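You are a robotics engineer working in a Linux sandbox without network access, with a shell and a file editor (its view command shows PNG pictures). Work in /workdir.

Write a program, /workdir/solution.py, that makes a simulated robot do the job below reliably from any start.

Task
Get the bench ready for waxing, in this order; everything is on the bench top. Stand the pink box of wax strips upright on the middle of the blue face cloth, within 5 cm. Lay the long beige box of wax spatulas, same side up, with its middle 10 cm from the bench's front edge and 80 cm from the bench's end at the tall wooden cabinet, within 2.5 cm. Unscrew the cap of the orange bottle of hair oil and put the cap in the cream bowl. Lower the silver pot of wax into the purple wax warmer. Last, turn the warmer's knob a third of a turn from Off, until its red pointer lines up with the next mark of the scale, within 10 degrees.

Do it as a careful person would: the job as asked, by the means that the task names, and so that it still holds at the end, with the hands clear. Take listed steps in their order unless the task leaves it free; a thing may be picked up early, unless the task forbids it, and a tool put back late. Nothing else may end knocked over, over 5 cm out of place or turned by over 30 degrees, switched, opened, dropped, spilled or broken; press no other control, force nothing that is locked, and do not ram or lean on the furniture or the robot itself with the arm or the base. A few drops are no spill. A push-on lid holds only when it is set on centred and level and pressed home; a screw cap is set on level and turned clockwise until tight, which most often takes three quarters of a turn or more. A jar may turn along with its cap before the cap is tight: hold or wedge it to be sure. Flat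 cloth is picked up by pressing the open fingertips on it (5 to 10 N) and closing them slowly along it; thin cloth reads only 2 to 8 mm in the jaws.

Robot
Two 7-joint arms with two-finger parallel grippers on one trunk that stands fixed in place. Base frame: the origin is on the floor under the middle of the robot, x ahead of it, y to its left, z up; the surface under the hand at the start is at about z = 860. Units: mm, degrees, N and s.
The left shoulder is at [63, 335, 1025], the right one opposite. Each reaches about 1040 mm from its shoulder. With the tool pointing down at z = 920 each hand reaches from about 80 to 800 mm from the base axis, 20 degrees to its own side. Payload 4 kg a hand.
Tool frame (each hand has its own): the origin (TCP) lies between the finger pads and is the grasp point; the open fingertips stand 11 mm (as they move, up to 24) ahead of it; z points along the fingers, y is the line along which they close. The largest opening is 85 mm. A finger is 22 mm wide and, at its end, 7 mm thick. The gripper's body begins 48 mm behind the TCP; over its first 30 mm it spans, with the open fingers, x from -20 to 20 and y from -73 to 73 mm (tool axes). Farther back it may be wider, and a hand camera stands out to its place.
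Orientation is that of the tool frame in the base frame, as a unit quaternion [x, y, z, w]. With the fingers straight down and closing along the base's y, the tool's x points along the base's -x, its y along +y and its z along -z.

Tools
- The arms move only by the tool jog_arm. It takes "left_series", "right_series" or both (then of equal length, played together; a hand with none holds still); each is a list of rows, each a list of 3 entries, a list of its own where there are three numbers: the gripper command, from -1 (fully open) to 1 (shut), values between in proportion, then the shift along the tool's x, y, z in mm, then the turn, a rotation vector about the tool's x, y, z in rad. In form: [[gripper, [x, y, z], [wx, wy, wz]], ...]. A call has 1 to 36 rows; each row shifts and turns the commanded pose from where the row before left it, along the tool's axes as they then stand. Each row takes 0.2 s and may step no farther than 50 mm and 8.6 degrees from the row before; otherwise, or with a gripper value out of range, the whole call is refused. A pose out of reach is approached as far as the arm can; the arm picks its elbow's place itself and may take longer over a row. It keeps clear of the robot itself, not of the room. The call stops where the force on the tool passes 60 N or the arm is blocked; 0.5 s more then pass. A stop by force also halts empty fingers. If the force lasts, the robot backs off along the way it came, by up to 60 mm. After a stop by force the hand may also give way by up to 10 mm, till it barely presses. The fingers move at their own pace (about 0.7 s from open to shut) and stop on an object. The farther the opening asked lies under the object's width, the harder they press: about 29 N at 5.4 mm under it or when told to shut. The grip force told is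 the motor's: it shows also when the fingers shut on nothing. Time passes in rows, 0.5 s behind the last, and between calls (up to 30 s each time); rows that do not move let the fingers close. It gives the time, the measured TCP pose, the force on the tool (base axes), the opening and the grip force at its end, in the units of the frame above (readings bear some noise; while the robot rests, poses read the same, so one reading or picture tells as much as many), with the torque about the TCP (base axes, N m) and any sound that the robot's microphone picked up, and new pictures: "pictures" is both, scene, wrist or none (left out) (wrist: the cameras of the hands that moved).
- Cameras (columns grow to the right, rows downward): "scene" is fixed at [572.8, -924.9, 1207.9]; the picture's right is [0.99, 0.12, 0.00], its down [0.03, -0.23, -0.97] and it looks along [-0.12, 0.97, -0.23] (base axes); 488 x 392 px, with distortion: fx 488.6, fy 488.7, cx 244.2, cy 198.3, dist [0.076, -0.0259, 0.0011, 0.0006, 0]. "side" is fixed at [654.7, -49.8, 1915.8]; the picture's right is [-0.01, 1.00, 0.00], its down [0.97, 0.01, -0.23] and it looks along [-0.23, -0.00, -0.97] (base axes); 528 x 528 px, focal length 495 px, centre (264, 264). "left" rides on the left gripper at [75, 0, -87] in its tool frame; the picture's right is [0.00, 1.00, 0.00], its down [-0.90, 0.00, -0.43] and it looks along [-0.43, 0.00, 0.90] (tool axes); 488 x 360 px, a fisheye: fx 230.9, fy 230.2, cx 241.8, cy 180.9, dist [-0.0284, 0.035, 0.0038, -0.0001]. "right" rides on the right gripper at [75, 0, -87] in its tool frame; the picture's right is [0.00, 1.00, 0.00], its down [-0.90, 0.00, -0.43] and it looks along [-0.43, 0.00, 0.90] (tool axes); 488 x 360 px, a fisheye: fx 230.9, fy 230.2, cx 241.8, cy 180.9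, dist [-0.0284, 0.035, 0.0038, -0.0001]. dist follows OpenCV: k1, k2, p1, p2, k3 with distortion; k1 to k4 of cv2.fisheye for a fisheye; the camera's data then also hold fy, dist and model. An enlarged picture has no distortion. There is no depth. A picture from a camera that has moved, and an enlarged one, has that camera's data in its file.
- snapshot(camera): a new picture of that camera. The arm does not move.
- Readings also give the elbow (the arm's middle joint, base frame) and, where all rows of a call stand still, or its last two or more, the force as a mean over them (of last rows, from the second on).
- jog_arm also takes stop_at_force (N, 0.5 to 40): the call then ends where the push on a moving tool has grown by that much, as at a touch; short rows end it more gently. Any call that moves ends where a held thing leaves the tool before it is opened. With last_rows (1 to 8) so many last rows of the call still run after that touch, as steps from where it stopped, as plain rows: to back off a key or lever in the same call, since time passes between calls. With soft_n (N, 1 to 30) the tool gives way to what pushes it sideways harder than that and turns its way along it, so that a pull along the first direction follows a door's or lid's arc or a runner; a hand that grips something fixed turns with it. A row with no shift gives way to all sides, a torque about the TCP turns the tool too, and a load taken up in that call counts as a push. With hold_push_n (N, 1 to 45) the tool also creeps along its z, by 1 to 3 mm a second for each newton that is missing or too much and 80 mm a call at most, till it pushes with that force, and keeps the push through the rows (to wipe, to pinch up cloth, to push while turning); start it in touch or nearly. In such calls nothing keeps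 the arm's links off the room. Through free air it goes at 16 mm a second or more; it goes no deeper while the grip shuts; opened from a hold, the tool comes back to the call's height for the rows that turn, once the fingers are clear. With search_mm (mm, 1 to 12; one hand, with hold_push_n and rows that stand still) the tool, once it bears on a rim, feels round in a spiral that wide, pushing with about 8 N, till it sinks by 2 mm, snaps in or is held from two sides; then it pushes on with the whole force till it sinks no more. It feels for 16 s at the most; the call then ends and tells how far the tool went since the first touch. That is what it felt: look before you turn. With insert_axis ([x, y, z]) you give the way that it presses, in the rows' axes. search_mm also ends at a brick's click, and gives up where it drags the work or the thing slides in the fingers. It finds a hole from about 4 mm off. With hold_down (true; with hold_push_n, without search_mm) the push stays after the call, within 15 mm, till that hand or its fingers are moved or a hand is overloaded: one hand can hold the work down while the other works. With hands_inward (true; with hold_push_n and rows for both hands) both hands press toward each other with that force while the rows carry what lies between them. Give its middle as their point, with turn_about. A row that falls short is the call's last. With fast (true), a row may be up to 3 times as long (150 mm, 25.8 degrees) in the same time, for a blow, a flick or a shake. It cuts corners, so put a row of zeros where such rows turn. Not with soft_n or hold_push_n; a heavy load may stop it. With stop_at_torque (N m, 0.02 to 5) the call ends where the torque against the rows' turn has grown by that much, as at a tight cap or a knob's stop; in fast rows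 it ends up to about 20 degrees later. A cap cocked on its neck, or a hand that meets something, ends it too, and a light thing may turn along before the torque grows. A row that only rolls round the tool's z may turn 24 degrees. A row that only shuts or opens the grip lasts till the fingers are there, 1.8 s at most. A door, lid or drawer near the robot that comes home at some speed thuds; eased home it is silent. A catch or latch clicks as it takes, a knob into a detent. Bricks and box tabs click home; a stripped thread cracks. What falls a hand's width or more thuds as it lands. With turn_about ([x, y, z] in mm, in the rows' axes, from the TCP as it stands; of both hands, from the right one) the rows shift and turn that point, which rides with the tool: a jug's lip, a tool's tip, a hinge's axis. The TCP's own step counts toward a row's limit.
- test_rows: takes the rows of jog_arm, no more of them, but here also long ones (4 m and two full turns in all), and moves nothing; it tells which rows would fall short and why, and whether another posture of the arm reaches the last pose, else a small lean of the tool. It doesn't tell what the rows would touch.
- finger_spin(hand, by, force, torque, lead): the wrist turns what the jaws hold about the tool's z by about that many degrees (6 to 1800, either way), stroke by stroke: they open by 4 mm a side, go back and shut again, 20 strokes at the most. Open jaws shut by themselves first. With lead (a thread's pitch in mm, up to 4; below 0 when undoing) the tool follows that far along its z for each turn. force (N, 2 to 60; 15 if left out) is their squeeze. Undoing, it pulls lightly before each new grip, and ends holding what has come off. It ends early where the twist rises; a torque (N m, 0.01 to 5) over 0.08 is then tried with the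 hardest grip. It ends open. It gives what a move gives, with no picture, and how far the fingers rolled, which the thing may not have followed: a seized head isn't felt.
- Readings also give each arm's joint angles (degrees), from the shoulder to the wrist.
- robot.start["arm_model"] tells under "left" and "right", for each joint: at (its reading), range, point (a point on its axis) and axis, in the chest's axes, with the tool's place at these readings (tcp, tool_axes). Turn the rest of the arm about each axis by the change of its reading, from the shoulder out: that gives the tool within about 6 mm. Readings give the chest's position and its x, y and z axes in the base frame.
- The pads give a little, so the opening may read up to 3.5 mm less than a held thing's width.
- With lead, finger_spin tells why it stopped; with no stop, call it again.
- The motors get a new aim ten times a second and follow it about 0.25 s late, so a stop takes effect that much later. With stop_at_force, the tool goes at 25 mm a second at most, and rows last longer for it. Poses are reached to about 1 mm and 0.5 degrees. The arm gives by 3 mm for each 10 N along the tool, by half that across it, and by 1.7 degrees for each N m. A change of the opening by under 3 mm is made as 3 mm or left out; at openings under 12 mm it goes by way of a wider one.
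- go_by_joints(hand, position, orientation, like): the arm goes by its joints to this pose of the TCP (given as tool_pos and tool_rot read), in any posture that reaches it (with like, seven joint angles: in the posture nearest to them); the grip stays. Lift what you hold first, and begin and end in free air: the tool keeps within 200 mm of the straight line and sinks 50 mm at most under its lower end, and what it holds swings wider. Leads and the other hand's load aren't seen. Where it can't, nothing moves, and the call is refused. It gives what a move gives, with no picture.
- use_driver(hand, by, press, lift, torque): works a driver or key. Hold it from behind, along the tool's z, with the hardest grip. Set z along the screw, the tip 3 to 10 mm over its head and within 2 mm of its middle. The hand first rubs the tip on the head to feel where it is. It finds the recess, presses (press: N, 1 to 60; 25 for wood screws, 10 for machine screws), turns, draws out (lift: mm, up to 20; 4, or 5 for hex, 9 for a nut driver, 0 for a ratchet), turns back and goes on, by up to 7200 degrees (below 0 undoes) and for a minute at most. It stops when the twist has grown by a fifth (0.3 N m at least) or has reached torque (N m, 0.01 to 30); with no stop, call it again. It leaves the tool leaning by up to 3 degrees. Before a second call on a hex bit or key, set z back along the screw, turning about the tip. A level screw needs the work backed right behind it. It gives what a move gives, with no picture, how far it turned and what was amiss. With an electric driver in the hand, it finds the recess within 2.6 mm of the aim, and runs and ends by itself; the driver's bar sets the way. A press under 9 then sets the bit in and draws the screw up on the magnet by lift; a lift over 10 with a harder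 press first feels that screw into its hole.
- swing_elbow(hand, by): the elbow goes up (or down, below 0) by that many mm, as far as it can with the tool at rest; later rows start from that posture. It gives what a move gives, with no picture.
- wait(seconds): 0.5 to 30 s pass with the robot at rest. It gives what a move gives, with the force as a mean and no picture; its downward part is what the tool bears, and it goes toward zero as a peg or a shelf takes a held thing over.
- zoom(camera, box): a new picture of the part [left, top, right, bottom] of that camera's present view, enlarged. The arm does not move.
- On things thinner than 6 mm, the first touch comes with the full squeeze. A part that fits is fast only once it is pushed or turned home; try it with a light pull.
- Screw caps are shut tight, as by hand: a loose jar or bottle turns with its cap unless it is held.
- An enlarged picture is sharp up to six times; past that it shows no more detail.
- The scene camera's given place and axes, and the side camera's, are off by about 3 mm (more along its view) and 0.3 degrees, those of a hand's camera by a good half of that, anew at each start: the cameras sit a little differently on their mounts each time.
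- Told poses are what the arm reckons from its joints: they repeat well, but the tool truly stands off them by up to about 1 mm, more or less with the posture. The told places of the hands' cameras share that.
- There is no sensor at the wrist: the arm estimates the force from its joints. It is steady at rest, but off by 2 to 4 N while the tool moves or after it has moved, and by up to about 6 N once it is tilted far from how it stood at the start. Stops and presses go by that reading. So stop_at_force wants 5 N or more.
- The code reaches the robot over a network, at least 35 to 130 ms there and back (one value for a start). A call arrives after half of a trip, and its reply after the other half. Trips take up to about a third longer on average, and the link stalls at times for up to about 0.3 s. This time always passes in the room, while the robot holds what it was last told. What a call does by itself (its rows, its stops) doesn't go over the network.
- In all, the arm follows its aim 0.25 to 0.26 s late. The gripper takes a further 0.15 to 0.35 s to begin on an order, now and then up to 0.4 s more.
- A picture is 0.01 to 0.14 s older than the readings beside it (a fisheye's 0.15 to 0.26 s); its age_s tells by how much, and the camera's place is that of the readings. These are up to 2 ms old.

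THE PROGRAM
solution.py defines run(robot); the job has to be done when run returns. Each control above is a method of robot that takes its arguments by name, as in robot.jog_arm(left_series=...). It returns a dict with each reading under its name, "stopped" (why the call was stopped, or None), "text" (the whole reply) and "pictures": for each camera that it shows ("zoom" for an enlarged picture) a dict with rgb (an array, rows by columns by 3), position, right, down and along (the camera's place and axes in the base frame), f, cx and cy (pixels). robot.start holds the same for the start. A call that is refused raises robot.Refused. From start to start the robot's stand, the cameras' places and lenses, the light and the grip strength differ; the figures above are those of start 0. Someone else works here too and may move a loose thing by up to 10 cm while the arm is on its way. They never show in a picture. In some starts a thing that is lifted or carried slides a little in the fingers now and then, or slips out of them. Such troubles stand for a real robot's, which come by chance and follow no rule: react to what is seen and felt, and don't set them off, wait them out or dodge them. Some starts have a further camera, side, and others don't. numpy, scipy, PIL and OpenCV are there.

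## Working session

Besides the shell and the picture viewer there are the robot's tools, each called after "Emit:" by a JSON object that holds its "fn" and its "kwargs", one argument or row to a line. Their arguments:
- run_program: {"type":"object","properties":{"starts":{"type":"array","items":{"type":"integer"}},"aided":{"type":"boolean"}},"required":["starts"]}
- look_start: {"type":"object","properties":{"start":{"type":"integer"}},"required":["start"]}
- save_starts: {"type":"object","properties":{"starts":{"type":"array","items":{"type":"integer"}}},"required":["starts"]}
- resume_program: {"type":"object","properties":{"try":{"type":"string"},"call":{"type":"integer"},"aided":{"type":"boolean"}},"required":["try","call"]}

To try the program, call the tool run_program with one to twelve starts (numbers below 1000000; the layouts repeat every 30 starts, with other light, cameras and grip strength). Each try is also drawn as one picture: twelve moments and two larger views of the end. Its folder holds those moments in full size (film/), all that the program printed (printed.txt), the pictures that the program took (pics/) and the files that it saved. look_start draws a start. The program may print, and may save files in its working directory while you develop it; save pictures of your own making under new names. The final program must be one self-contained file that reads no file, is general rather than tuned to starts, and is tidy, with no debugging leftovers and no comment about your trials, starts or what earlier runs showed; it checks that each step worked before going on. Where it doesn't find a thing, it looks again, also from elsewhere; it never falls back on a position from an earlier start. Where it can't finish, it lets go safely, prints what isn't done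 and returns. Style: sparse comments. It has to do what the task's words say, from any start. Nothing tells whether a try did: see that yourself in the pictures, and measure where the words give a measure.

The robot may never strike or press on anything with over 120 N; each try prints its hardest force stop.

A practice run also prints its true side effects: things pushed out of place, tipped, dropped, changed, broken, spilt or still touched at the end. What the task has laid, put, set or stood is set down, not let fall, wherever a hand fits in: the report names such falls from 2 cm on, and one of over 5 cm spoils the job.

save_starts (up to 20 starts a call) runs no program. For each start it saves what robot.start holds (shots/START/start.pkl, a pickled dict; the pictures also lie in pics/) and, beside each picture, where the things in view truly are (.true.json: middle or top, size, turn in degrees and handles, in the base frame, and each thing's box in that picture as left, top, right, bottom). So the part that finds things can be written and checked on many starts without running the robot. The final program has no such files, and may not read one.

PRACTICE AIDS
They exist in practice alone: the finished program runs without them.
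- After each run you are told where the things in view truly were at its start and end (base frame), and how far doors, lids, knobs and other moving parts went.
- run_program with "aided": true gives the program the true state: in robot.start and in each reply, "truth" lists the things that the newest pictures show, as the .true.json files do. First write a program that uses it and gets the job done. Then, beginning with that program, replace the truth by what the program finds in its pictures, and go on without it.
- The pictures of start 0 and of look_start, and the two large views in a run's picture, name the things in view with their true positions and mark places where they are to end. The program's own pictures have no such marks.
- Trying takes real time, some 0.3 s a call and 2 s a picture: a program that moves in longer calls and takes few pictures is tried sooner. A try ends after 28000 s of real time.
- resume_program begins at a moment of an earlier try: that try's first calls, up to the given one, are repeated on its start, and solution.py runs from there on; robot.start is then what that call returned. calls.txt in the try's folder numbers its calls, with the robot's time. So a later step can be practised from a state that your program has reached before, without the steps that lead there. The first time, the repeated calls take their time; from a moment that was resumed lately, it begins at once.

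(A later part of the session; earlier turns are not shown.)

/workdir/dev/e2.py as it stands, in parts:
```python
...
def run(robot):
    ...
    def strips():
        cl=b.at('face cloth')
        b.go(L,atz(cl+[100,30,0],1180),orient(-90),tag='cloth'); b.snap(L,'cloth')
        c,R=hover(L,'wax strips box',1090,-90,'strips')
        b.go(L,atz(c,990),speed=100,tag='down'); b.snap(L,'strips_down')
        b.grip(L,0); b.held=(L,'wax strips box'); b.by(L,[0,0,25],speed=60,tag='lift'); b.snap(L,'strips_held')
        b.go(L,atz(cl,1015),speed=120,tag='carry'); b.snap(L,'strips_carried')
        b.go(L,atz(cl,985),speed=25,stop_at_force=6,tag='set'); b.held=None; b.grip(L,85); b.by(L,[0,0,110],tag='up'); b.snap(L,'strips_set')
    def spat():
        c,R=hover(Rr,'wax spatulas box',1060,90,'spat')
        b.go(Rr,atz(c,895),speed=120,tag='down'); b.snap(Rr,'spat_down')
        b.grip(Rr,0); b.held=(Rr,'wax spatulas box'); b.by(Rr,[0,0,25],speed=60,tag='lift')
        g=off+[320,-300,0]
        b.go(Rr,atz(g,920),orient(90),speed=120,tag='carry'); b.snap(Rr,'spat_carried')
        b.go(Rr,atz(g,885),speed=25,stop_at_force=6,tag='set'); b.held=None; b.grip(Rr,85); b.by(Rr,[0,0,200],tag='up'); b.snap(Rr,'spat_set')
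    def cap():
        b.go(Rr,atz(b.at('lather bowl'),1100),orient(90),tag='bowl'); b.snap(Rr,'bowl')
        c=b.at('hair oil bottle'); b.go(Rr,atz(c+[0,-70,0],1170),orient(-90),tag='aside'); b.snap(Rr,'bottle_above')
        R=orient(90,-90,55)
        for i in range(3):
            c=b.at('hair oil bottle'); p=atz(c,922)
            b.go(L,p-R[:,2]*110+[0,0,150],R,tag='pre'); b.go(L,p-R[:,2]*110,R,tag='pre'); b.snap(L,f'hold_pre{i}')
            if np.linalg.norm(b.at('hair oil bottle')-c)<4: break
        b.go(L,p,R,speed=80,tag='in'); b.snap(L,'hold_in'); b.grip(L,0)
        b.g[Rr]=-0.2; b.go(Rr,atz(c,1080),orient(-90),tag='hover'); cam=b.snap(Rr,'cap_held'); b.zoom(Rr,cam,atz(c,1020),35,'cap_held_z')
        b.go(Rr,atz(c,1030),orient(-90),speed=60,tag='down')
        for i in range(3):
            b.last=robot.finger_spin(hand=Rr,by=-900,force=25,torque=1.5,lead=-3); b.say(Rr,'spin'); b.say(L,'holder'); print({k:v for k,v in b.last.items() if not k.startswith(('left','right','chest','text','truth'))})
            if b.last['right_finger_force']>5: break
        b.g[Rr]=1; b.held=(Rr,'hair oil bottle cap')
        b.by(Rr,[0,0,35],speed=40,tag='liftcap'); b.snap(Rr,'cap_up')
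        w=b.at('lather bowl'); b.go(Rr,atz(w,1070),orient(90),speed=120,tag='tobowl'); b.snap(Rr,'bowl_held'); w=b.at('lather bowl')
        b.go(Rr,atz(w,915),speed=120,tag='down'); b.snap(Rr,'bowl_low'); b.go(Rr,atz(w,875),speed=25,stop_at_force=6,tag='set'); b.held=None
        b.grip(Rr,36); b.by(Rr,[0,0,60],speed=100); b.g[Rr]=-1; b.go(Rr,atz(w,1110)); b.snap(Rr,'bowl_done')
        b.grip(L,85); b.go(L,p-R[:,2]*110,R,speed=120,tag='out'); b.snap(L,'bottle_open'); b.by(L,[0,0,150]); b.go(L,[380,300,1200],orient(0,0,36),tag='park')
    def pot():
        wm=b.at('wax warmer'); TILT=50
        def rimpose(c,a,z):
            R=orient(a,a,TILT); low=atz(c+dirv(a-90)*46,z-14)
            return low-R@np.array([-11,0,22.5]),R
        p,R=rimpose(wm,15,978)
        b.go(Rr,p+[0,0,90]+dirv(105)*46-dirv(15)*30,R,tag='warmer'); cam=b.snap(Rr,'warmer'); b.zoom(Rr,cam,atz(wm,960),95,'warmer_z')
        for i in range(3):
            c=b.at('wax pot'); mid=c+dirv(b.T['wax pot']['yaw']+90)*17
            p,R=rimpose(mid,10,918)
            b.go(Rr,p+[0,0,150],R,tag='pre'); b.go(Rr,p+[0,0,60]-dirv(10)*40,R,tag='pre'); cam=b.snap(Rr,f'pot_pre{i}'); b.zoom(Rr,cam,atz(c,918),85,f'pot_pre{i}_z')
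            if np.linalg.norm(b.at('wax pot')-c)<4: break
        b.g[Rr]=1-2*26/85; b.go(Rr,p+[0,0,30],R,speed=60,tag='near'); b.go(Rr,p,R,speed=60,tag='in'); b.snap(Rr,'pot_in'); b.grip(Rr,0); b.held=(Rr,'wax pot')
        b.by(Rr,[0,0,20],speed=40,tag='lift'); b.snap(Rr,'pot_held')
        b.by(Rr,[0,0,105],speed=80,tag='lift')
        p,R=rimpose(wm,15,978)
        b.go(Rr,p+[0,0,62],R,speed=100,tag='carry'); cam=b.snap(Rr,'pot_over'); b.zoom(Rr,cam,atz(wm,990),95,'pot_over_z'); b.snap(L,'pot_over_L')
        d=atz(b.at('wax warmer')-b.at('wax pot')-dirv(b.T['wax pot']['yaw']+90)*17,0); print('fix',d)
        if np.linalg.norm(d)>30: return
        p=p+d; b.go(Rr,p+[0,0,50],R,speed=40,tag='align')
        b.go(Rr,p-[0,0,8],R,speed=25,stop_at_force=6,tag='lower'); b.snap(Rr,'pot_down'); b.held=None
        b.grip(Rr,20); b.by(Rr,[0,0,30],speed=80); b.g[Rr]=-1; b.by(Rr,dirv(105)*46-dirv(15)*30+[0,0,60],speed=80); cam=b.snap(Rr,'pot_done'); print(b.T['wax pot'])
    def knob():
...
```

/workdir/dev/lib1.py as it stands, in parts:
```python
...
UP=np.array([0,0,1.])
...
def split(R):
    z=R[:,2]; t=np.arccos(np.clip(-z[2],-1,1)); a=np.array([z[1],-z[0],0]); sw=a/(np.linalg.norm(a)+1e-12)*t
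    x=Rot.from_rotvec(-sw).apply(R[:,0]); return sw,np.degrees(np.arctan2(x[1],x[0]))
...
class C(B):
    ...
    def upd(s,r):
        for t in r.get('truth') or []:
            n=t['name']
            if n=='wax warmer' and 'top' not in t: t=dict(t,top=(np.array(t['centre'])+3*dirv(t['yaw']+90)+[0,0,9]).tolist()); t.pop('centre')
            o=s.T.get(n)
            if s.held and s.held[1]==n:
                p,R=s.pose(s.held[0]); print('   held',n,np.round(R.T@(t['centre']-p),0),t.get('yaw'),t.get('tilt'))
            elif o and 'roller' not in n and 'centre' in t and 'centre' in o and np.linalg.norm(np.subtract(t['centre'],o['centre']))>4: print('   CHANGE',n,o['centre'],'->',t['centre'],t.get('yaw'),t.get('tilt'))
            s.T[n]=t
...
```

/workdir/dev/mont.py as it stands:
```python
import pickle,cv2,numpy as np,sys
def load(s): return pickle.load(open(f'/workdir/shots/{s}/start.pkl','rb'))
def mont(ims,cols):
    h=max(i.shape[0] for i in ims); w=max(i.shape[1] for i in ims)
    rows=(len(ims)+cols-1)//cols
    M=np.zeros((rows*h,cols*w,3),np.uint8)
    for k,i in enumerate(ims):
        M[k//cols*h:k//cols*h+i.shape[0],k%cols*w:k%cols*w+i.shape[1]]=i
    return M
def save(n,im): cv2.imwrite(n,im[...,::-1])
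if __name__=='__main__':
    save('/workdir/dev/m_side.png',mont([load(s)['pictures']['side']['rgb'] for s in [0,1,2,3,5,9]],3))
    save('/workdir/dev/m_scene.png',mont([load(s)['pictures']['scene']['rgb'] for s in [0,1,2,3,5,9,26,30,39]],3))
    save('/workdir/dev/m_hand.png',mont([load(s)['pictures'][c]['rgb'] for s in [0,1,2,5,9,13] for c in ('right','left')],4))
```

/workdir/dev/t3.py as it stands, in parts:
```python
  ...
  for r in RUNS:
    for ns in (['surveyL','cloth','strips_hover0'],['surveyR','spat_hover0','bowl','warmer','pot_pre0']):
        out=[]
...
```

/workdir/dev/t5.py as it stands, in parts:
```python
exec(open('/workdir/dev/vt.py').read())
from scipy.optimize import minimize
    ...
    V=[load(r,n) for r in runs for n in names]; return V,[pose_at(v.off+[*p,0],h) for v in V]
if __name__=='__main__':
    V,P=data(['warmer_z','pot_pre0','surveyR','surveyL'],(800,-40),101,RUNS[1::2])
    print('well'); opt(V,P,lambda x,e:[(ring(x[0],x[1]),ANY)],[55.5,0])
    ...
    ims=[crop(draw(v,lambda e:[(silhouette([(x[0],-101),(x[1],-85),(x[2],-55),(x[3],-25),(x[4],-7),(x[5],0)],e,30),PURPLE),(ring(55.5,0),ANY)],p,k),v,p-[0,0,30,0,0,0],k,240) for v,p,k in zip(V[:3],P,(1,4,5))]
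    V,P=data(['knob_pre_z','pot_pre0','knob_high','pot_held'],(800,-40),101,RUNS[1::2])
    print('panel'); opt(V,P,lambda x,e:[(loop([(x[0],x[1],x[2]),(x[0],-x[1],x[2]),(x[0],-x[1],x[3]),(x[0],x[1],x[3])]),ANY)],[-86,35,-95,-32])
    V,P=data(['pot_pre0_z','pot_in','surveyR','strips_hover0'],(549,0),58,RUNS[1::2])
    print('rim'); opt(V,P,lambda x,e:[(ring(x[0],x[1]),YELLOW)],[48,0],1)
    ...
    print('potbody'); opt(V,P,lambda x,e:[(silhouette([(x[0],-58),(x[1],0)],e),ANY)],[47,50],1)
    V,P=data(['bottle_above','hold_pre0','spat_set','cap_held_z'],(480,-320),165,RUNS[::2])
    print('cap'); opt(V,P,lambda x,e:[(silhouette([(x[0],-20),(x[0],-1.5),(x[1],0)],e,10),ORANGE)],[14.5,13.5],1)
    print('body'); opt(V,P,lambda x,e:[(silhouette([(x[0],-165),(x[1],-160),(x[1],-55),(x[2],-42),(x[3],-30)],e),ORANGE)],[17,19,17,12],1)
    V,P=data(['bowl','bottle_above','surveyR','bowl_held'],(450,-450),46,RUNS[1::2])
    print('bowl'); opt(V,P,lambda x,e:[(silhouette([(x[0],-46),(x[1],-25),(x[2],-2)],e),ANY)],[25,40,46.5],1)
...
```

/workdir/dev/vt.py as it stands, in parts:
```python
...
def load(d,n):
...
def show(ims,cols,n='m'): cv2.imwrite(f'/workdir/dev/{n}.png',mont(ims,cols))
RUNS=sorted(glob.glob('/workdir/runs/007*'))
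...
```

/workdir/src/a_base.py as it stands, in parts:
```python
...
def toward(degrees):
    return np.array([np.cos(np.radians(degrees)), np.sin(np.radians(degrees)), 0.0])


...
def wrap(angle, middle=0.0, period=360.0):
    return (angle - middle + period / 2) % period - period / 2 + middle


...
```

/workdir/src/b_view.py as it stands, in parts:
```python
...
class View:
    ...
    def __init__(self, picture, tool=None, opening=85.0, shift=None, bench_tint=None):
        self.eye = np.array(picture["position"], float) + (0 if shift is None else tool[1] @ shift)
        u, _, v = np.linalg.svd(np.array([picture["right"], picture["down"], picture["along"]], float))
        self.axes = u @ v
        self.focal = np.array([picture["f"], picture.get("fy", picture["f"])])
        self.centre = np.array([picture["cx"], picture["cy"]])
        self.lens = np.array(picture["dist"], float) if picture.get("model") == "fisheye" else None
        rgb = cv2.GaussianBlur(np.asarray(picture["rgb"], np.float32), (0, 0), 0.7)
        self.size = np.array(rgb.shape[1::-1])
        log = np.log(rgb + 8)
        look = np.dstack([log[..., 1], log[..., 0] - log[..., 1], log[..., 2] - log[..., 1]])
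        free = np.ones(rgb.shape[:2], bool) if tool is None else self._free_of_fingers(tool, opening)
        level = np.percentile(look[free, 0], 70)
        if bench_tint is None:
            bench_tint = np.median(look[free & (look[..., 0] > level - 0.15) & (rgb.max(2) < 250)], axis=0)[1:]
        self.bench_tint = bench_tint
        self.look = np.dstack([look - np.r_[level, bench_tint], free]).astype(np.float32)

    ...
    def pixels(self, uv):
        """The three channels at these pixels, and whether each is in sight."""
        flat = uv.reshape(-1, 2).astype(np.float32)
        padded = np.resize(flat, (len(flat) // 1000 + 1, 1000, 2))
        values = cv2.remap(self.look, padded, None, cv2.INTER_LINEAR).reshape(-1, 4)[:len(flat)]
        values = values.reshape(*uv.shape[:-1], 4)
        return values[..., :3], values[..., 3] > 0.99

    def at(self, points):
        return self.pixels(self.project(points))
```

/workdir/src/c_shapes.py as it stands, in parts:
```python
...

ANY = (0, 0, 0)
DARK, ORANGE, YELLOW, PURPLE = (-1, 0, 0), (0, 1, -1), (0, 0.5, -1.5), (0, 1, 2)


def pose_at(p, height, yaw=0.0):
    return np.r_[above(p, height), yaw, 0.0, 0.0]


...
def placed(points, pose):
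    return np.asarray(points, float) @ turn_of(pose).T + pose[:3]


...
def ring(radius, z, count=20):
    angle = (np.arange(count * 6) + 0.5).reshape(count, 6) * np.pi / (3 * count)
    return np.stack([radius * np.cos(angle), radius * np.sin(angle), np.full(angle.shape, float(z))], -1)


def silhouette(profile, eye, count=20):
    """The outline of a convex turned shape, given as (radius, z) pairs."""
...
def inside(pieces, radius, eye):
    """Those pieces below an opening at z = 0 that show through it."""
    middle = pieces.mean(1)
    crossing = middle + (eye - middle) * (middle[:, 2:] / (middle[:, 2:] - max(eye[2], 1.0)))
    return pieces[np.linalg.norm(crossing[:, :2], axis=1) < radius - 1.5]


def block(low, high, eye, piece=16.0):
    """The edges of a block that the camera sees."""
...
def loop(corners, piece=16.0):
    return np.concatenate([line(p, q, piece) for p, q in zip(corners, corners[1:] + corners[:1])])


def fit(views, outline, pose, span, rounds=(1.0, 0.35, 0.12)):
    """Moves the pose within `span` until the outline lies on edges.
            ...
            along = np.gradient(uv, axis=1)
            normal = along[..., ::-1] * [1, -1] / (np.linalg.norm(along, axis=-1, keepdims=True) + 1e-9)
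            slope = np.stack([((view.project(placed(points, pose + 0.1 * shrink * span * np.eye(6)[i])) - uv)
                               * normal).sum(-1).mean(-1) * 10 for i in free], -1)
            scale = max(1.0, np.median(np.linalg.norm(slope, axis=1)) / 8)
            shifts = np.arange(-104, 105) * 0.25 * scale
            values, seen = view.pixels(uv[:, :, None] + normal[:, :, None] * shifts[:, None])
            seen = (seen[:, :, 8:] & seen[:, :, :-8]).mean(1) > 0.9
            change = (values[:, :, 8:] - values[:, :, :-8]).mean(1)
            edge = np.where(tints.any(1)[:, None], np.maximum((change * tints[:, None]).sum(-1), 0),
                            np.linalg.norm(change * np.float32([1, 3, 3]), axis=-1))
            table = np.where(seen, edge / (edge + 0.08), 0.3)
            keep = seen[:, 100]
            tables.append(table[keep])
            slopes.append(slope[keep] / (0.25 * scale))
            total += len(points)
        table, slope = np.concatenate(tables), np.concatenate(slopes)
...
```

View /workdir/dev/m.png

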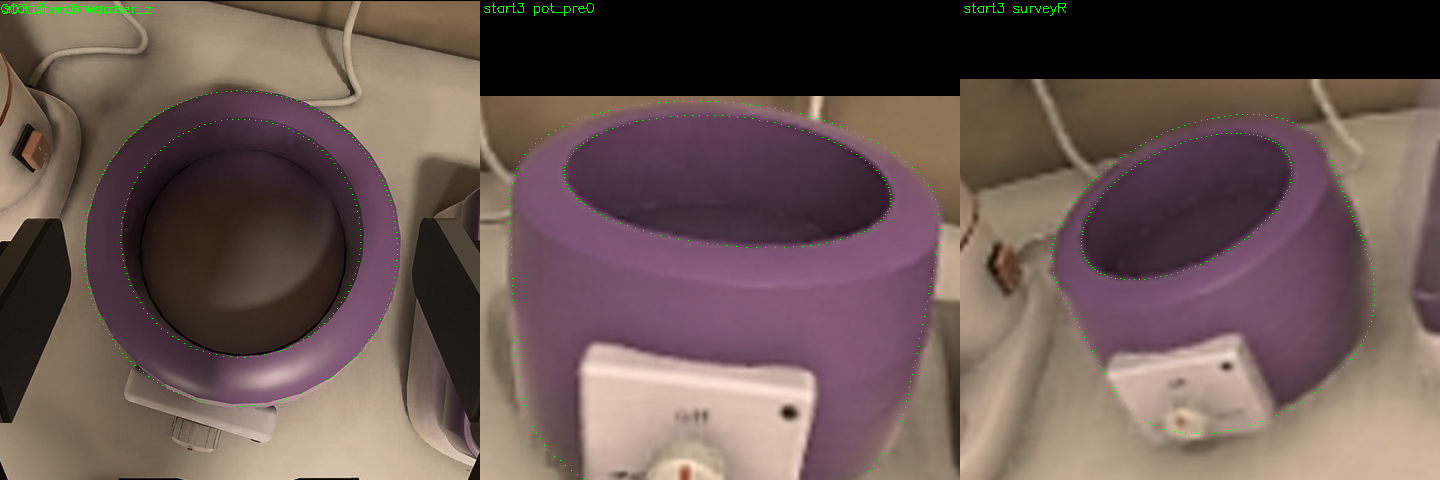

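```bash
cd /workdir; python3 - <<'E'
s=open('src/c_shapes.py').read()
s=s.replace('''ANY = (0, 0, 0)
DARK, ORANGE, YELLOW, PURPLE = (-1, 0, 0), (0, 1, -1), (0, 0.5, -1.5), (0, 1, 2)
''','''ANY, DARK = (0, 0, 0), (-1, 0, 0)
ORANGE, YELLOW, PURPLE, BLUE = (0, 1, -1), (0, 0.5, -1.5), (0, 1, 2), (0, -3, 1.5)
''')
open('src/c_shapes.py','w').write(s)
s=open('src/b_view.py').read()
s=s.replace("free]).astype(np.float32)","rgb.max(2) / 255, free]).astype(np.float32)")
s=s.replace('"""The three channels at these pixels, and whether each is in sight."""','"""The three channels and the exposure at these pixels, and whether each is in sight."""')
s=s.replace("reshape(-1, 4)[:len(flat)]","reshape(-1, 5)[:len(flat)]").replace("values.reshape(*uv.shape[:-1], 4)","values.reshape(*uv.shape[:-1], 5)").replace("return values[..., :3], values[..., 3] > 0.99","return values[..., :4], values[..., 4] > 0.99")
open('src/b_view.py','w').write(s)
s=open('src/c_shapes.py').read()
s=s.replace("change = (values[:, :, 8:] - values[:, :, :-8]).mean(1)","change = (values[:, :, 8:, :3] - values[:, :, :-8, :3]).mean(1)")
open('src/c_shapes.py','w').write(s)
E
cat > src/d_things.py <<'E'
# ---------------------------------------------------------------- things

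# Ranges of log(red / green) and log(blue / green), the bench being (0, 0).
COLOURS = {
    "pink": (-0.03, 0.25, 0.015, 0.18),
    "beige": (-0.04, 0.16, -0.22, -0.015),
    "blue": (-0.42, -0.11, 0.05, 0.26),
    "orange": (0.22, 0.80, -1.70, -0.50),
    "yellow": (0.07, 0.34, -0.90, -0.30),
    "purple": (0.08, 0.48, 0.17, 0.70),
    "white": (-0.08, 0.16, -0.10, 0.20),
    "red": (0.45, 3.0, -0.50, 0.50),
}


def coloured(look, colour):
    a0, a1, b0, b1 = COLOURS[colour]
    return (look[..., 1] > a0) & (look[..., 1] < a1) & (look[..., 2] > b0) & (look[..., 2] < b1)


def share(views, points, colour):
    """The share of these points, of those in sight and not burnt out, that has the colour."""
    hits = count = 0
    for view in views:
        look, seen = view.at(points)
        usable = seen & (look[..., 3] < 0.985)
        burnt = (seen & ~usable).sum()
        hits += (coloured(look, colour) & usable).sum() + 0.12 * burnt
        count += usable.sum() + 0.2 * burnt
    return hits / max(count, 0.1 * np.size(points) / 3)


def patch(*axes):
    return np.stack(np.meshgrid(*axes, indexing="ij"), -1).reshape(-1, 3).astype(float)


def rings(*circles):
    return np.concatenate([ring(r, z, 4).reshape(-1, 3) for r, z in circles])


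def weights(region):
    return region / max(region.sum(), 1)


class Thing:
    """`clues` and `pattern` find likely places in a plan view at the height of the top;
    `outline` and `likeness` settle the pose and judge it."""

    yaws, step, size, tries, span, enough = [0.0], 3.0, 80, 3, (9, 9, 0, 0, 0, 0), 0.33

    def clues(self, look, seen):
        return [np.where(seen, coloured(look, self.colour), 0.3)]

    def candidates(self, view, centre, reach):
        offsets = [np.arange(-r - self.size, r + self.size, self.step) for r in reach]
        plan = patch(centre[0] + offsets[0], centre[1] + offsets[1], [BENCH + self.height])
        plan = plan.reshape(len(offsets[0]), -1, 3)
        clues = [np.float32(clue) for clue in self.clues(*view.at(plan))]
        edge = int(self.size / self.step)
        x, y = np.mgrid[-edge:edge + 1, -edge:edge + 1] * self.step
        scores = []
        for yaw in self.yaws:
            c, s, _ = toward(yaw)
            kernels = self.pattern(c * x + s * y, c * y - s * x)
            scores.append(sum(cv2.filter2D(clue, -1, np.float32(k)) for clue, k in zip(clues, kernels)))
        scores = np.array(scores)[:, edge:-edge, edge:-edge]
        plan, best, poses = plan[edge:-edge, edge:-edge], scores.max(0), []
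        for _ in range(self.tries):
            i = np.unravel_index(best.argmax(), best.shape)
            poses.append(pose_at(plan[i], self.height, self.yaws[scores[:, i[0], i[1]].argmax()]))
            best[np.linalg.norm(plan - plan[i], axis=-1) < max(15, 0.3 * self.size)] = -9
        return poses

    def judge(self, views, pose, span=None):
        pose, strength = fit(views, self.outline, pose, self.span if span is None else span)
        return pose, strength * self.likeness(views, pose)

    def find(self, views, near=None):
        """The pose that fits best, near a given one or anywhere in reach; None if none fits well."""
        centre, reach = ((560, 0), (400, 700)) if near is None else (near, (130, 130))
        poses = [pose for view in views for pose in self.candidates(view, centre, reach)]
        if near is not None:
            poses.append(pose_at(near, self.height, near[3]))
        pose, score = max((self.judge(views, pose) for pose in poses), key=lambda result: result[1])
        self.last = pose, score
        return pose if score > self.enough else None


class Carton(Thing):
    """A box with a line of print along the middle of its top."""

    yaws, step, span, tries = np.arange(0.0, 180, 6), 2.0, (7, 7, 0, 7, 0, 0), 4

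    def __init__(self, name, colour, length, width, height, label):
        self.name, self.colour, self.length, self.width, self.height = name, colour, length, width, height
        self.label = np.array(label) / 2
        self.size = length / 2 + 6

    def clues(self, look, seen):
        ink = cv2.morphologyEx(np.ascontiguousarray(look[..., 0]), cv2.MORPH_BLACKHAT, np.ones((9, 9), np.uint8))
        return [np.where(seen, np.minimum(ink, 0.25), 0.04), seen & coloured(look, self.colour)]

    def pattern(self, x, y):
        band = (abs(x) < self.label[0]) & (abs(y) < self.label[1])
        margin = (abs(x) < self.length / 2 - 2) & (abs(y) < self.width / 2 - 3)
        margin &= (abs(x) > self.label[0] + 3) | (abs(y) > self.label[1] + 3)
        return [weights(band) - 1.5 * weights(margin), 0.05 * weights(margin)]

    def outline(self, eye):
        x, y = self.label
        half = np.array([self.length / 2, self.width / 2, 0])
        return [(block(-half - self.height * UP, half, eye, self.width / 2.5), ANY),
                (loop([(x, y, 0), (-x, y, 0), (-x, -y, 0), (x, -y, 0)], 25.0), DARK)]

    def likeness(self, views, pose):
        x, y = self.label
        end = (x + self.length / 2) / 2
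        along = np.r_[np.linspace(-x, x, 72), np.linspace(-1.5, 1.5, 12) + end, np.linspace(-1.5, 1.5, 12) - end]
        across = np.r_[np.linspace(-0.7, 0.7, 5) * y, np.array([-1, 1]) * (y + self.width / 2) / 2]
        top = placed(patch(along, across, [0]), pose).reshape(8, 12, 7, 3)
        marks = []
        for view in views:
            look, seen = view.at(top)
            shade = look[..., 0].mean(1)
            ink = np.minimum(shade[:, 5], shade[:, 6]) - shade[:, :5].mean(1)
            right = np.r_[np.clip(ink[:6] / 0.15, 0, 1), np.clip(1.5 - abs(ink[6:]) / 0.12, 0, 1)]
            marks += list(right[seen.all((1, 2))])
        sides = patch(np.linspace(-0.45, 0.45, 9) * self.length, np.array([-0.35, 0.35]) * self.width,
                      np.linspace(-0.9, 0, 5) * self.height)
        return (sum(marks) / max(len(marks), 4)) ** 2 * min(1, 0.2 + 1.3 * share(views, placed(sides, pose), self.colour))


class Cloth(Thing):
    name, colour, height, half = "face cloth", "blue", 4, 152
    yaws, step, size, tries, span = np.arange(0.0, 90, 7.5), 6.0, 240, 2, (20, 20, 0, 6, 0, 0)

    def pattern(self, x, y):
        out = np.maximum(abs(x), abs(y)) - self.half
        return [weights(out < 0) - 0.5 * weights((out > 4) & (out < 24))]

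    def outline(self, eye):
        h = self.half
        return [(loop([(h, h, 0), (-h, h, 0), (-h, -h, 0), (h, -h, 0)], 30.0), BLUE)]

    def likeness(self, views, pose):
        spread = np.linspace(-0.9, 0.9, 12) * self.half
        return share(views, placed(patch(spread, spread, [0]), pose), self.colour)


class Cap(Thing):
    name, colour, height, radius = "cap", "orange", 20, 14.0
    step, size, span = 2.0, 30, (7, 7, 0, 0, 0, 0)

    def pattern(self, x, y):
        r = np.hypot(x, y)
        return [weights(r < 12) - weights((r > 17) & (r < 26))]

    def outline(self, eye):
        parts = [(silhouette([(self.radius, -20), (self.radius, -1), (self.radius - 1, 0)], eye, 12), ORANGE)]
        return parts + [(ring(self.radius - 0.5, 0, 10), ANY)] * bool(eye[2] > 10)

    def likeness(self, views, pose):
        return share(views, placed(rings((4, -4), (9, -4), (9, -15)), pose), self.colour)


class Bottle(Cap):
    name, height, tries = "bottle", 165, 4

    def __init__(self, capped):
        self.capped = capped

    def candidates(self, view, centre, reach):
        """Places where an upright line runs through orange."""
        plan = patch(*[c + np.arange(-r, r, 4.0) for c, r in zip(centre, reach)], [BENCH])
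        score = 0
        for height in np.linspace(15, 150, 10):
            look, seen = view.at(plan + height * UP)
            score = score + np.where(seen, coloured(look, self.colour), 0.3)
        score = cv2.GaussianBlur(score.reshape(len(np.unique(plan[:, 0])), -1), (0, 0), 2.5).ravel()
        poses = []
        for _ in range(self.tries):
            poses.append(pose_at(plan[score.argmax()], self.height))
            score[np.linalg.norm(plan[:, :2] - poses[-1][:2], axis=1) < 12] = -9
        return poses

    def outline(self, eye):
        body = silhouette([(16.5, -165), (18.4, -160), (18.4, -55), (16.5, -42), (13, -30)], eye, 24)
        return [(body, ORANGE)] + super().outline(eye) * self.capped

    def likeness(self, views, pose):
        return share(views, placed(rings(*[(8, z) for z in range(-120, -9, 15)]), pose), self.colour)


class Bowl(Thing):
    name, colour, height, radius = "bowl", "beige", 46, 46.7
    step, size, tries, span = 2.0, 64, 6, (8, 8, 0, 0, 0, 0)

    def clues(self, look, seen):
        change = np.gradient(look[..., :3] * [1, 3, 3], axis=(0, 1))
        xx, xy, yy = [(change[i] * change[j]).sum(-1) for i, j in ((0, 0), (0, 1), (1, 1))]
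        scale = seen / (xx + yy + 0.001)
        return [(xx - yy) * scale, 2 * xy * scale, seen & coloured(look, self.colour)]

    def pattern(self, x, y):
        r, angle = np.hypot(x, y), 2 * np.arctan2(y, x)
        rim = weights(abs(r - self.radius) < 3)
        return [rim * np.cos(angle), rim * np.sin(angle), 0.4 * weights(r < 42) - 0.2 * weights(abs(r - 57) < 5)]

    def outline(self, eye):
        return [(silhouette([(23, -46), (42, -25), (self.radius, -3)], eye), ANY), (ring(self.radius - 0.5, -1), ANY)]

    def likeness(self, views, pose):
        return share(views, placed(rings((12, 0), (24, 0), (34, 0), (41, 0)), pose), self.colour)


class Pot(Thing):
    name, colour, height, radius, size = "wax pot", "yellow", 58, 47.7, 72

    def pattern(self, x, y):
        r = np.hypot(x, y)
        return [weights(r < 46) - weights((r > 52) & (r < 70))]

    def outline(self, eye):
        return [(ring(self.radius, 0.5, 24), YELLOW), (inside(ring(45.4, -18.7), self.radius, eye), ANY)]

    def likeness(self, views, pose):
        around = share(views, placed(rings((58, 0), (66, 0)), pose), self.colour)
        return share(views, placed(rings((12, 0), (26, 0), (38, 0)), pose), self.colour) * (1 - around)

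    def handle(self, views, pose):
        """The bearing of the black handle, or None if it does not show."""
        bearings = np.arange(0.0, 360, 3)
        points = pose[:3] + np.array([[r * toward(b) - 3 * UP for r in (58, 65, 72, 79)] for b in bearings])
        best, where = 0.5, None
        for view in views:
            look, seen = view.at(points)
            shade = np.where(seen, np.where(look[..., 2] > -0.25, look[..., 0], 0), np.nan).mean(1)
            dip = np.nan_to_num(np.fmax(np.roll(shade, 5), np.roll(shade, -5)) - shade) * (shade < -0.9)
            dip = (dip + np.roll(dip, 1) + np.roll(dip, -1)) / 3
            if dip.max() > best:
                best, where = dip.max(), bearings[dip.argmax()]
        return where


class Warmer(Thing):
    """Its x axis runs along the knob's axis, from the panel to the back."""

    name, colour, height, well = "wax warmer", "purple", 102, 55.5
    step, size, tries, span = 3.0, 100, 6, (12, 12, 0, 10, 0, 0)
    knob = np.array([-94.0, 0.0, -67.0])

    def clues(self, look, seen):
        purple = seen & coloured(look, self.colour)
        return [purple, np.clip(look[..., 0], -1.6, -0.5) * seen]

    def pattern(self, x, y):
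        r = np.hypot(x, y)
        rim = weights((r > 58) & (r < 70))
        return [rim - 0.8 * weights((r > 78) & (r < 96)), 0.7 * (rim - weights((r > 42) & (r < 53)))]

    def candidates(self, view, centre, reach):
        poses = super().candidates(view, centre, reach)
        for pose in poses:
            yaws = np.arange(-80.0, 81, 5)
            pose[3] = yaws[np.argmax([self.panel([view], np.r_[pose[:3], yaw, 0, 0]) for yaw in yaws])]
        return poses

    def panel(self, views, pose):
        def wall(ys):
            return placed(patch([-82], ys, [-38, -50, -62]), pose)
        return share(views, wall(np.linspace(-30, 30, 7)), "white") + share(views, wall([-45, 45]), self.colour)

    def outline(self, eye):
        return [(silhouette([(76, -101), (79, -82), (78, -50), (74, -7), (68, 0)], eye, 26), PURPLE),
                (ring(self.well, 0), ANY), (inside(ring(53.8, -42), self.well, eye), ANY),
                (block((-86, -35.5, -98), (-77, 35.5, -33), eye * (1, 1, 1)), ANY)]

    def likeness(self, views, pose):
        return share(views, placed(rings((61, 0), (68, -3)), pose), self.colour)


STRIPS = Carton("box of wax strips", "pink", 90, 30, 150, (74, 8.5))
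SPATULAS = Carton("box of wax spatulas", "beige", 155, 45, 50, (126, 12))
CLOTH, CAP, BOWL, POT, WARMER = Cloth(), Cap(), Bowl(), Pot(), Warmer()
BOTTLE, OPEN_BOTTLE = Bottle(True), Bottle(False)


E
cat > dev/t6.py <<'E'
exec(open('/workdir/dev/vt.py').read())
TR={'strips':(STRIPS,(340,70),90),'spat':(SPATULAS,(380,-120),90),'cloth':(CLOTH,(356,352),0),'bottle':(BOTTLE,(480,-320),0),'bowl':(BOWL,(450,-450),0),'pot':(POT,(549,0),0),'warmer':(WARMER,(800,-40),0)}
def test(key,sets,near=False):
    th,p,yaw=TR[key]
    for ns in sets:
        out=[]; t=time.time()
        for r in RUNS:
            V=[load(r,n) for n in ns.split('+')]; tp=V[0].off[:2]+p
            th.find(V,np.r_[tp+[30,-40],0,yaw,0,0] if near else None); q,s=th.last
            e=q[:2]-tp; out.append(f'({e[0]:.1f},{e[1]:.1f},{wrap(q[3]-yaw,0,180 if key!="cloth" else 90):.0f}|{s:.2f})')
        print(key,ns,*out,f'{(time.time()-t)/6:.1f}s')
if __name__=='__main__':
    for k in TR: test(k,['surveyL','surveyR','surveyL+surveyR'])
    test('strips',['strips_hover0','strips_down','spat_hover0'],True)
    test('spat',['spat_hover0','spat_down','strips_hover0'],True)
    test('cloth',['cloth','strips_carried','strips_set'],True)
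    test('bottle',['bottle_above','hold_pre0','hold_in','cap_held','cap_held_z','spat_set'],True)
    test('bowl',['bowl','bowl_held','bowl_low','bowl_done','bottle_above'],True)
    test('pot',['pot_pre0','pot_pre0_z','pot_in','strips_hover0'],True)
    test('warmer',['warmer','warmer_z','pot_pre0','pot_done','knob_high','knob_pre'],True)
E
time python3 dev/t6.py
```

```text
strips surveyL (1.7,0.4,1|0.76) (-110.4,115.3,-6|0.08) (356.4,-141.1,-89|0.19) (0.9,0.8,-0|0.68) (1.7,-0.3,-0|0.74) (-113.0,94.1,1|0.41) 1.1s
strips surveyR (3.2,2.6,0|0.80) (1.0,-1.7,0|0.79) (1.7,0.8,0|0.74) (0.5,-1.2,1|0.74) (-0.2,-1.9,0|0.81) (-0.9,-1.5,0|0.80) 1.0s
strips surveyL+surveyR (2.0,0.2,1|0.74) (1.9,-1.2,-1|0.79) (1.8,0.2,-0|0.78) (1.1,0.1,0|0.71) (1.0,-1.0,-1|0.77) (0.5,-0.1,-1|0.79) 2.1s
spat surveyL (2.7,1.5,1|0.73) (1.8,-0.4,-1|0.74) (2.1,0.7,-0|0.79) (0.6,0.8,-0|0.64) (1.6,0.2,1|0.72) (1.7,3.3,-0|0.76) 0.9s
spat surveyR (3.5,1.8,-1|0.72) (0.6,0.6,-0|0.68) (576.2,464.9,-43|0.21) (1.7,-0.8,0|0.68) (-0.3,0.8,0|0.74) (0.1,0.8,0|0.70) 0.9s
spat surveyL+surveyR (3.1,1.6,0|0.72) (1.1,0.1,-0|0.70) (1.9,1.9,-0|0.77) (1.2,-0.2,0|0.65) (0.3,0.7,0|0.71) (0.6,1.3,-0|0.72) 1.8s
cloth surveyL (4.5,0.3,-1|0.80) (8.7,-2.5,-2|0.79) (5.3,-1.8,-1|0.79) (5.8,-0.1,-1|0.79) (5.0,-1.2,-1|0.79) (5.1,1.1,-1|0.79) 0.1s
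cloth surveyR (8.4,1.6,-3|0.73) (3.9,-3.2,-2|0.73) (5.6,-1.8,-1|0.76) (5.7,-4.7,-1|0.78) (2.0,-4.3,-2|0.72) (1.3,-2.8,-1|0.74) 0.1s
cloth surveyL+surveyR (5.5,0.6,-2|0.75) (7.6,-2.4,-2|0.74) (5.9,-1.9,-1|0.77) (5.8,-0.4,-2|0.78) (3.5,-2.3,-1|0.75) (3.9,0.9,-1|0.75) 0.2s
bottle surveyL (6.1,-9.1,0|0.56) (7.4,-23.8,0|0.52) (17.6,-100.7,0|0.64) (21.9,-65.0,0|0.74) (7.2,-14.2,0|0.54) (7.8,-18.0,0|0.55) 0.2s
bottle surveyR (14.3,1.7,0|0.59) (4.0,-1.2,0|0.58) (9.3,-5.9,0|0.48) (18.4,-8.5,0|0.52) (3.7,0.9,0|0.64) (3.9,-0.3,0|0.60) 0.2s
bottle surveyL+surveyR (4.5,-0.1,0|0.55) (2.5,-1.9,0|0.52) (3.1,-2.9,0|0.44) (16.2,-6.7,0|0.23) (3.3,1.1,0|0.58) (3.5,-1.0,0|0.59) 0.4s
bowl surveyL (5.3,4.8,0|0.73) (3.6,-1.2,0|0.69) (406.6,676.8,0|0.67) (3.4,2.8,0|0.67) (5.8,0.2,0|0.71) (4.6,5.4,0|0.71) 0.2s
bowl surveyR (4.6,2.6,0|0.70) (3.3,0.8,0|0.69) (3.3,2.0,0|0.72) (2.2,1.8,0|0.67) (2.8,1.7,0|0.68) (2.5,1.4,0|0.68) 0.2s
bowl surveyL+surveyR (5.0,2.5,0|0.71) (3.3,-0.2,0|0.67) (3.6,1.3,0|0.66) (2.4,1.3,0|0.67) (4.0,1.1,0|0.69) (3.2,1.5,0|0.70) 0.6s
pot surveyL (2.7,2.6,0|0.83) (3.6,-1.3,0|0.85) (2.9,0.8,0|0.85) (0.7,1.5,0|0.83) (2.3,0.7,0|0.83) (1.4,3.0,0|0.86) 0.1s
pot surveyR (4.0,2.5,0|0.80) (1.3,-0.9,0|0.83) (3.3,1.9,0|0.83) (1.6,-1.0,0|0.83) (0.0,-2.8,0|0.80) (-0.4,0.1,0|0.82) 0.1s
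pot surveyL+surveyR (3.7,2.5,0|0.81) (2.7,-1.3,0|0.83) (2.9,1.4,0|0.84) (1.4,-0.1,0|0.82) (2.0,-1.2,0|0.81) (0.5,1.4,0|0.82) 0.2s
warmer surveyL (-0.7,2.6,-2|0.73) (7.6,-5.2,-1|0.76) (5.5,-2.1,-1|0.65) (2.2,-2.2,-2|0.63) (-0.7,0.6,-2|0.73) (2.9,2.5,-0|0.64) 0.3s
warmer surveyR (10.0,6.4,4|0.68) (1.5,0.2,-52|0.69) (5.9,3.6,2|0.75) (5.0,2.1,2|0.69) (1.6,3.6,4|0.54) (1.0,3.2,3|0.65) 0.3s
warmer surveyL+surveyR (7.5,3.6,2|0.68) (3.3,-1.1,-0|0.71) (4.9,1.4,1|0.73) (2.9,-0.1,0|0.70) (2.1,2.1,1|0.65) (2.1,3.1,1|0.63) 0.9s
strips strips_hover0 (0.8,0.8,0|0.73) (0.8,-3.0,-0|0.73) (1.1,-1.5,-0|0.73) (-0.0,-0.3,-0|0.71) (-78.2,-4.7,-1|0.17) (0.8,0.0,-0|0.75) 0.2s
strips strips_down (-39.3,-69.2,0|0.23) (0.5,-1.5,-0|0.50) (0.3,-0.8,0|0.45) (0.1,0.0,-0|0.48) (0.1,-0.7,-0|0.48) (0.1,-0.6,0|0.51) 0.2s
strips spat_hover0 (27.2,-45.4,-7|0.00) (24.3,-46.5,-0|0.00) (59.2,-147.2,1|0.11) (20.3,-37.4,-5|0.00) (24.0,-45.5,-7|0.00) (38.8,-43.9,-7|0.00) 0.2s
spat spat_hover0 (-0.0,2.5,0|0.73) (-0.3,1.2,-0|0.72) (0.4,2.5,-0|0.75) (-1.7,1.0,0|0.74) (-1.0,1.3,-0|0.75) (-0.9,1.0,0|0.74) 0.3s
spat spat_down (-0.9,0.4,0|0.14) (0.0,1.1,-0|0.47) (-0.5,0.4,-0|0.43) (-18.9,39.9,-88|0.07) (-0.5,0.1,0|0.46) (0.1,0.8,0|0.47) 0.3s
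spat strips_hover0 (1.4,72.9,0|0.11) (0.1,69.8,0|0.07) (24.1,82.6,-87|0.04) (-19.1,81.9,-79|0.03) (-20.7,88.8,89|0.03) (-26.4,82.8,-82|0.05) 0.3s
cloth cloth (4.3,-2.2,-1|0.77) (5.4,-4.8,-1|0.77) (4.9,-4.4,-1|0.77) (3.6,-4.5,-1|0.74) (3.9,-3.6,-1|0.75) (4.7,-2.7,-2|0.78) 0.1s
cloth strips_carried (5.5,-0.2,-2|0.61) (6.8,-2.2,-3|0.56) (7.2,-1.0,-2|0.58) (5.4,-0.8,-2|0.52) (3.4,-55.7,-3|0.55) (4.3,-62.7,-2|0.58) 0.1s
cloth strips_set (5.6,-1.2,-2|0.66) (8.2,-4.6,-2|0.63) (6.1,-2.4,-2|0.66) (4.8,-2.1,-2|0.62) (6.5,-3.5,-2|0.62) (6.0,-1.9,-2|0.66) 0.1s
bottle bottle_above (0.2,19.8,0|0.46) (0.3,20.1,0|0.40) (0.5,22.2,0|0.43) (-1.7,20.3,0|0.50) (0.4,19.2,0|0.39) (-1.2,18.3,0|0.48) 0.1s
bottle hold_pre0 (-7.1,-132.8,0|0.47) (-14.9,-135.6,0|0.38) (-12.1,-176.3,0|0.41) (-12.0,-122.7,0|0.42) (-11.4,-160.0,0|0.42) (-12.6,-126.6,0|0.41) 0.1s
bottle hold_in (-13.3,-143.1,0|0.41) (-3.9,-172.3,0|0.30) (-15.6,-133.3,0|0.42) (-12.2,-134.1,0|0.38) (-14.6,-134.4,0|0.36) (-26.6,-154.5,0|0.44) 0.1s
bottle cap_held (-1.4,21.9,0|0.39) (-1.1,23.2,0|0.44) (-1.9,12.6,0|0.40) (-4.4,19.3,0|0.41) (0.7,16.5,0|0.37) (0.1,16.9,0|0.40) 0.1s
bottle cap_held_z (-2.6,19.6,0|0.20) (-0.4,20.7,0|0.22) (-0.8,21.9,0|0.20) (-4.6,17.1,0|0.20) (-1.4,18.8,0|0.22) (-1.7,16.8,0|0.23) 0.1s
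bottle spat_set (19.1,-12.0,0|0.52) (17.3,-10.9,0|0.53) (19.3,-10.9,0|0.54) (-0.8,0.3,0|0.71) (17.6,-11.2,0|0.54) (16.6,-10.0,0|0.55) 0.1s
bowl bowl (1.1,1.2,0|0.70) (-0.2,1.1,0|0.72) (1.5,2.4,0|0.75) (-1.0,1.6,0|0.72) (-0.1,0.7,0|0.74) (0.3,-0.2,0|0.72) 0.1s
bowl bowl_held (-0.1,2.0,0|0.71) (-0.4,0.8,0|0.71) (2.1,1.7,0|0.74) (-1.2,1.4,0|0.70) (-0.1,0.9,0|0.79) (0.1,0.6,0|0.69) 0.1s
bowl bowl_low (1.3,1.2,0|0.47) (1.0,1.2,0|0.43) (2.0,1.6,0|0.40) (0.2,1.7,0|0.43) (1.0,1.3,0|0.42) (1.8,1.0,0|0.44) 0.1s
bowl bowl_done (-4.0,0.0,0|0.53) (0.5,0.6,0|0.63) (-26.9,-31.6,0|0.55) (-1.1,1.5,0|0.65) (29.8,-12.7,0|0.53) (0.0,0.0,0|0.65) 0.1s
bowl bottle_above (1.9,-2.4,0|0.74) (2.0,-1.5,0|0.73) (2.0,1.3,0|0.78) (0.5,-1.4,0|0.75) (2.4,-0.8,0|0.73) (1.5,-0.4,0|0.75) 0.1s
pot pot_pre0 (1.4,0.1,0|0.85) (1.5,-0.4,0|0.87) (0.4,0.5,0|0.87) (0.4,0.1,0|0.81) (1.2,-0.5,0|0.87) (1.0,-0.2,0|0.84) 0.1s
pot pot_pre0_z (0.8,0.0,0|0.86) (0.8,-0.5,0|0.86) (-0.1,0.6,0|0.84) (0.2,0.6,0|0.86) (0.7,-0.2,0|0.87) (1.3,-0.4,0|0.83) 0.1s
pot pot_in (1.0,1.0,0|0.84) (0.5,-0.2,0|0.84) (0.3,0.9,0|0.84) (0.5,-0.7,0|0.84) (1.3,1.1,0|0.84) (1.0,-0.7,0|0.85) 0.1s
pot strips_hover0 (1.1,1.0,0|0.85) (0.1,-4.1,0|0.85) (0.2,-2.0,0|0.86) (-1.2,-0.6,0|0.83) (-1.6,-0.4,0|0.84) (0.9,-0.0,0|0.86) 0.1s
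warmer warmer (2.1,0.2,-40|0.73) (3.1,-1.8,-42|0.73) (-0.2,4.4,-40|0.74) (-0.2,1.3,-36|0.76) (0.8,0.6,-43|0.73) (0.5,1.3,-50|0.76) 0.3s
warmer warmer_z (0.9,0.3,-39|0.67) (1.1,-0.8,-41|0.66) (-1.0,2.7,64|0.64) (0.3,0.3,-41|0.65) (0.5,0.3,-36|0.63) (0.1,0.3,-37|0.66) 0.3s
warmer pot_pre0 (3.4,1.1,1|0.71) (-1.1,-0.4,1|0.74) (-3.0,0.3,0|0.75) (-4.7,0.6,0|0.72) (3.4,0.2,1|0.61) (-3.0,0.4,1|0.74) 0.3s
warmer pot_done (2.5,1.0,-37|0.69) (1.5,0.5,-25|0.72) (0.6,3.4,-26|0.69) (0.2,-0.7,-28|0.72) (0.8,1.1,-27|0.69) (0.1,1.2,-13|0.73) 0.3s
warmer knob_high (-1.8,-0.4,0|0.38) (2.1,-2.4,-0|0.40) (-4.8,1.6,0|0.44) (0.2,-2.2,-0|0.40) (1.7,0.2,1|0.42) (1.7,-1.2,-0|0.42) 0.3s
warmer knob_pre (3.8,-0.4,0|0.72) (2.8,-1.0,0|0.64) (2.7,3.0,0|0.76) (97.0,25.2,-71|0.58) (3.1,-1.3,-0|0.64) (4.1,-0.8,-1|0.76) 0.3s
real	1m41.276s
user	2m19.062s
sys	0m1.630s
```

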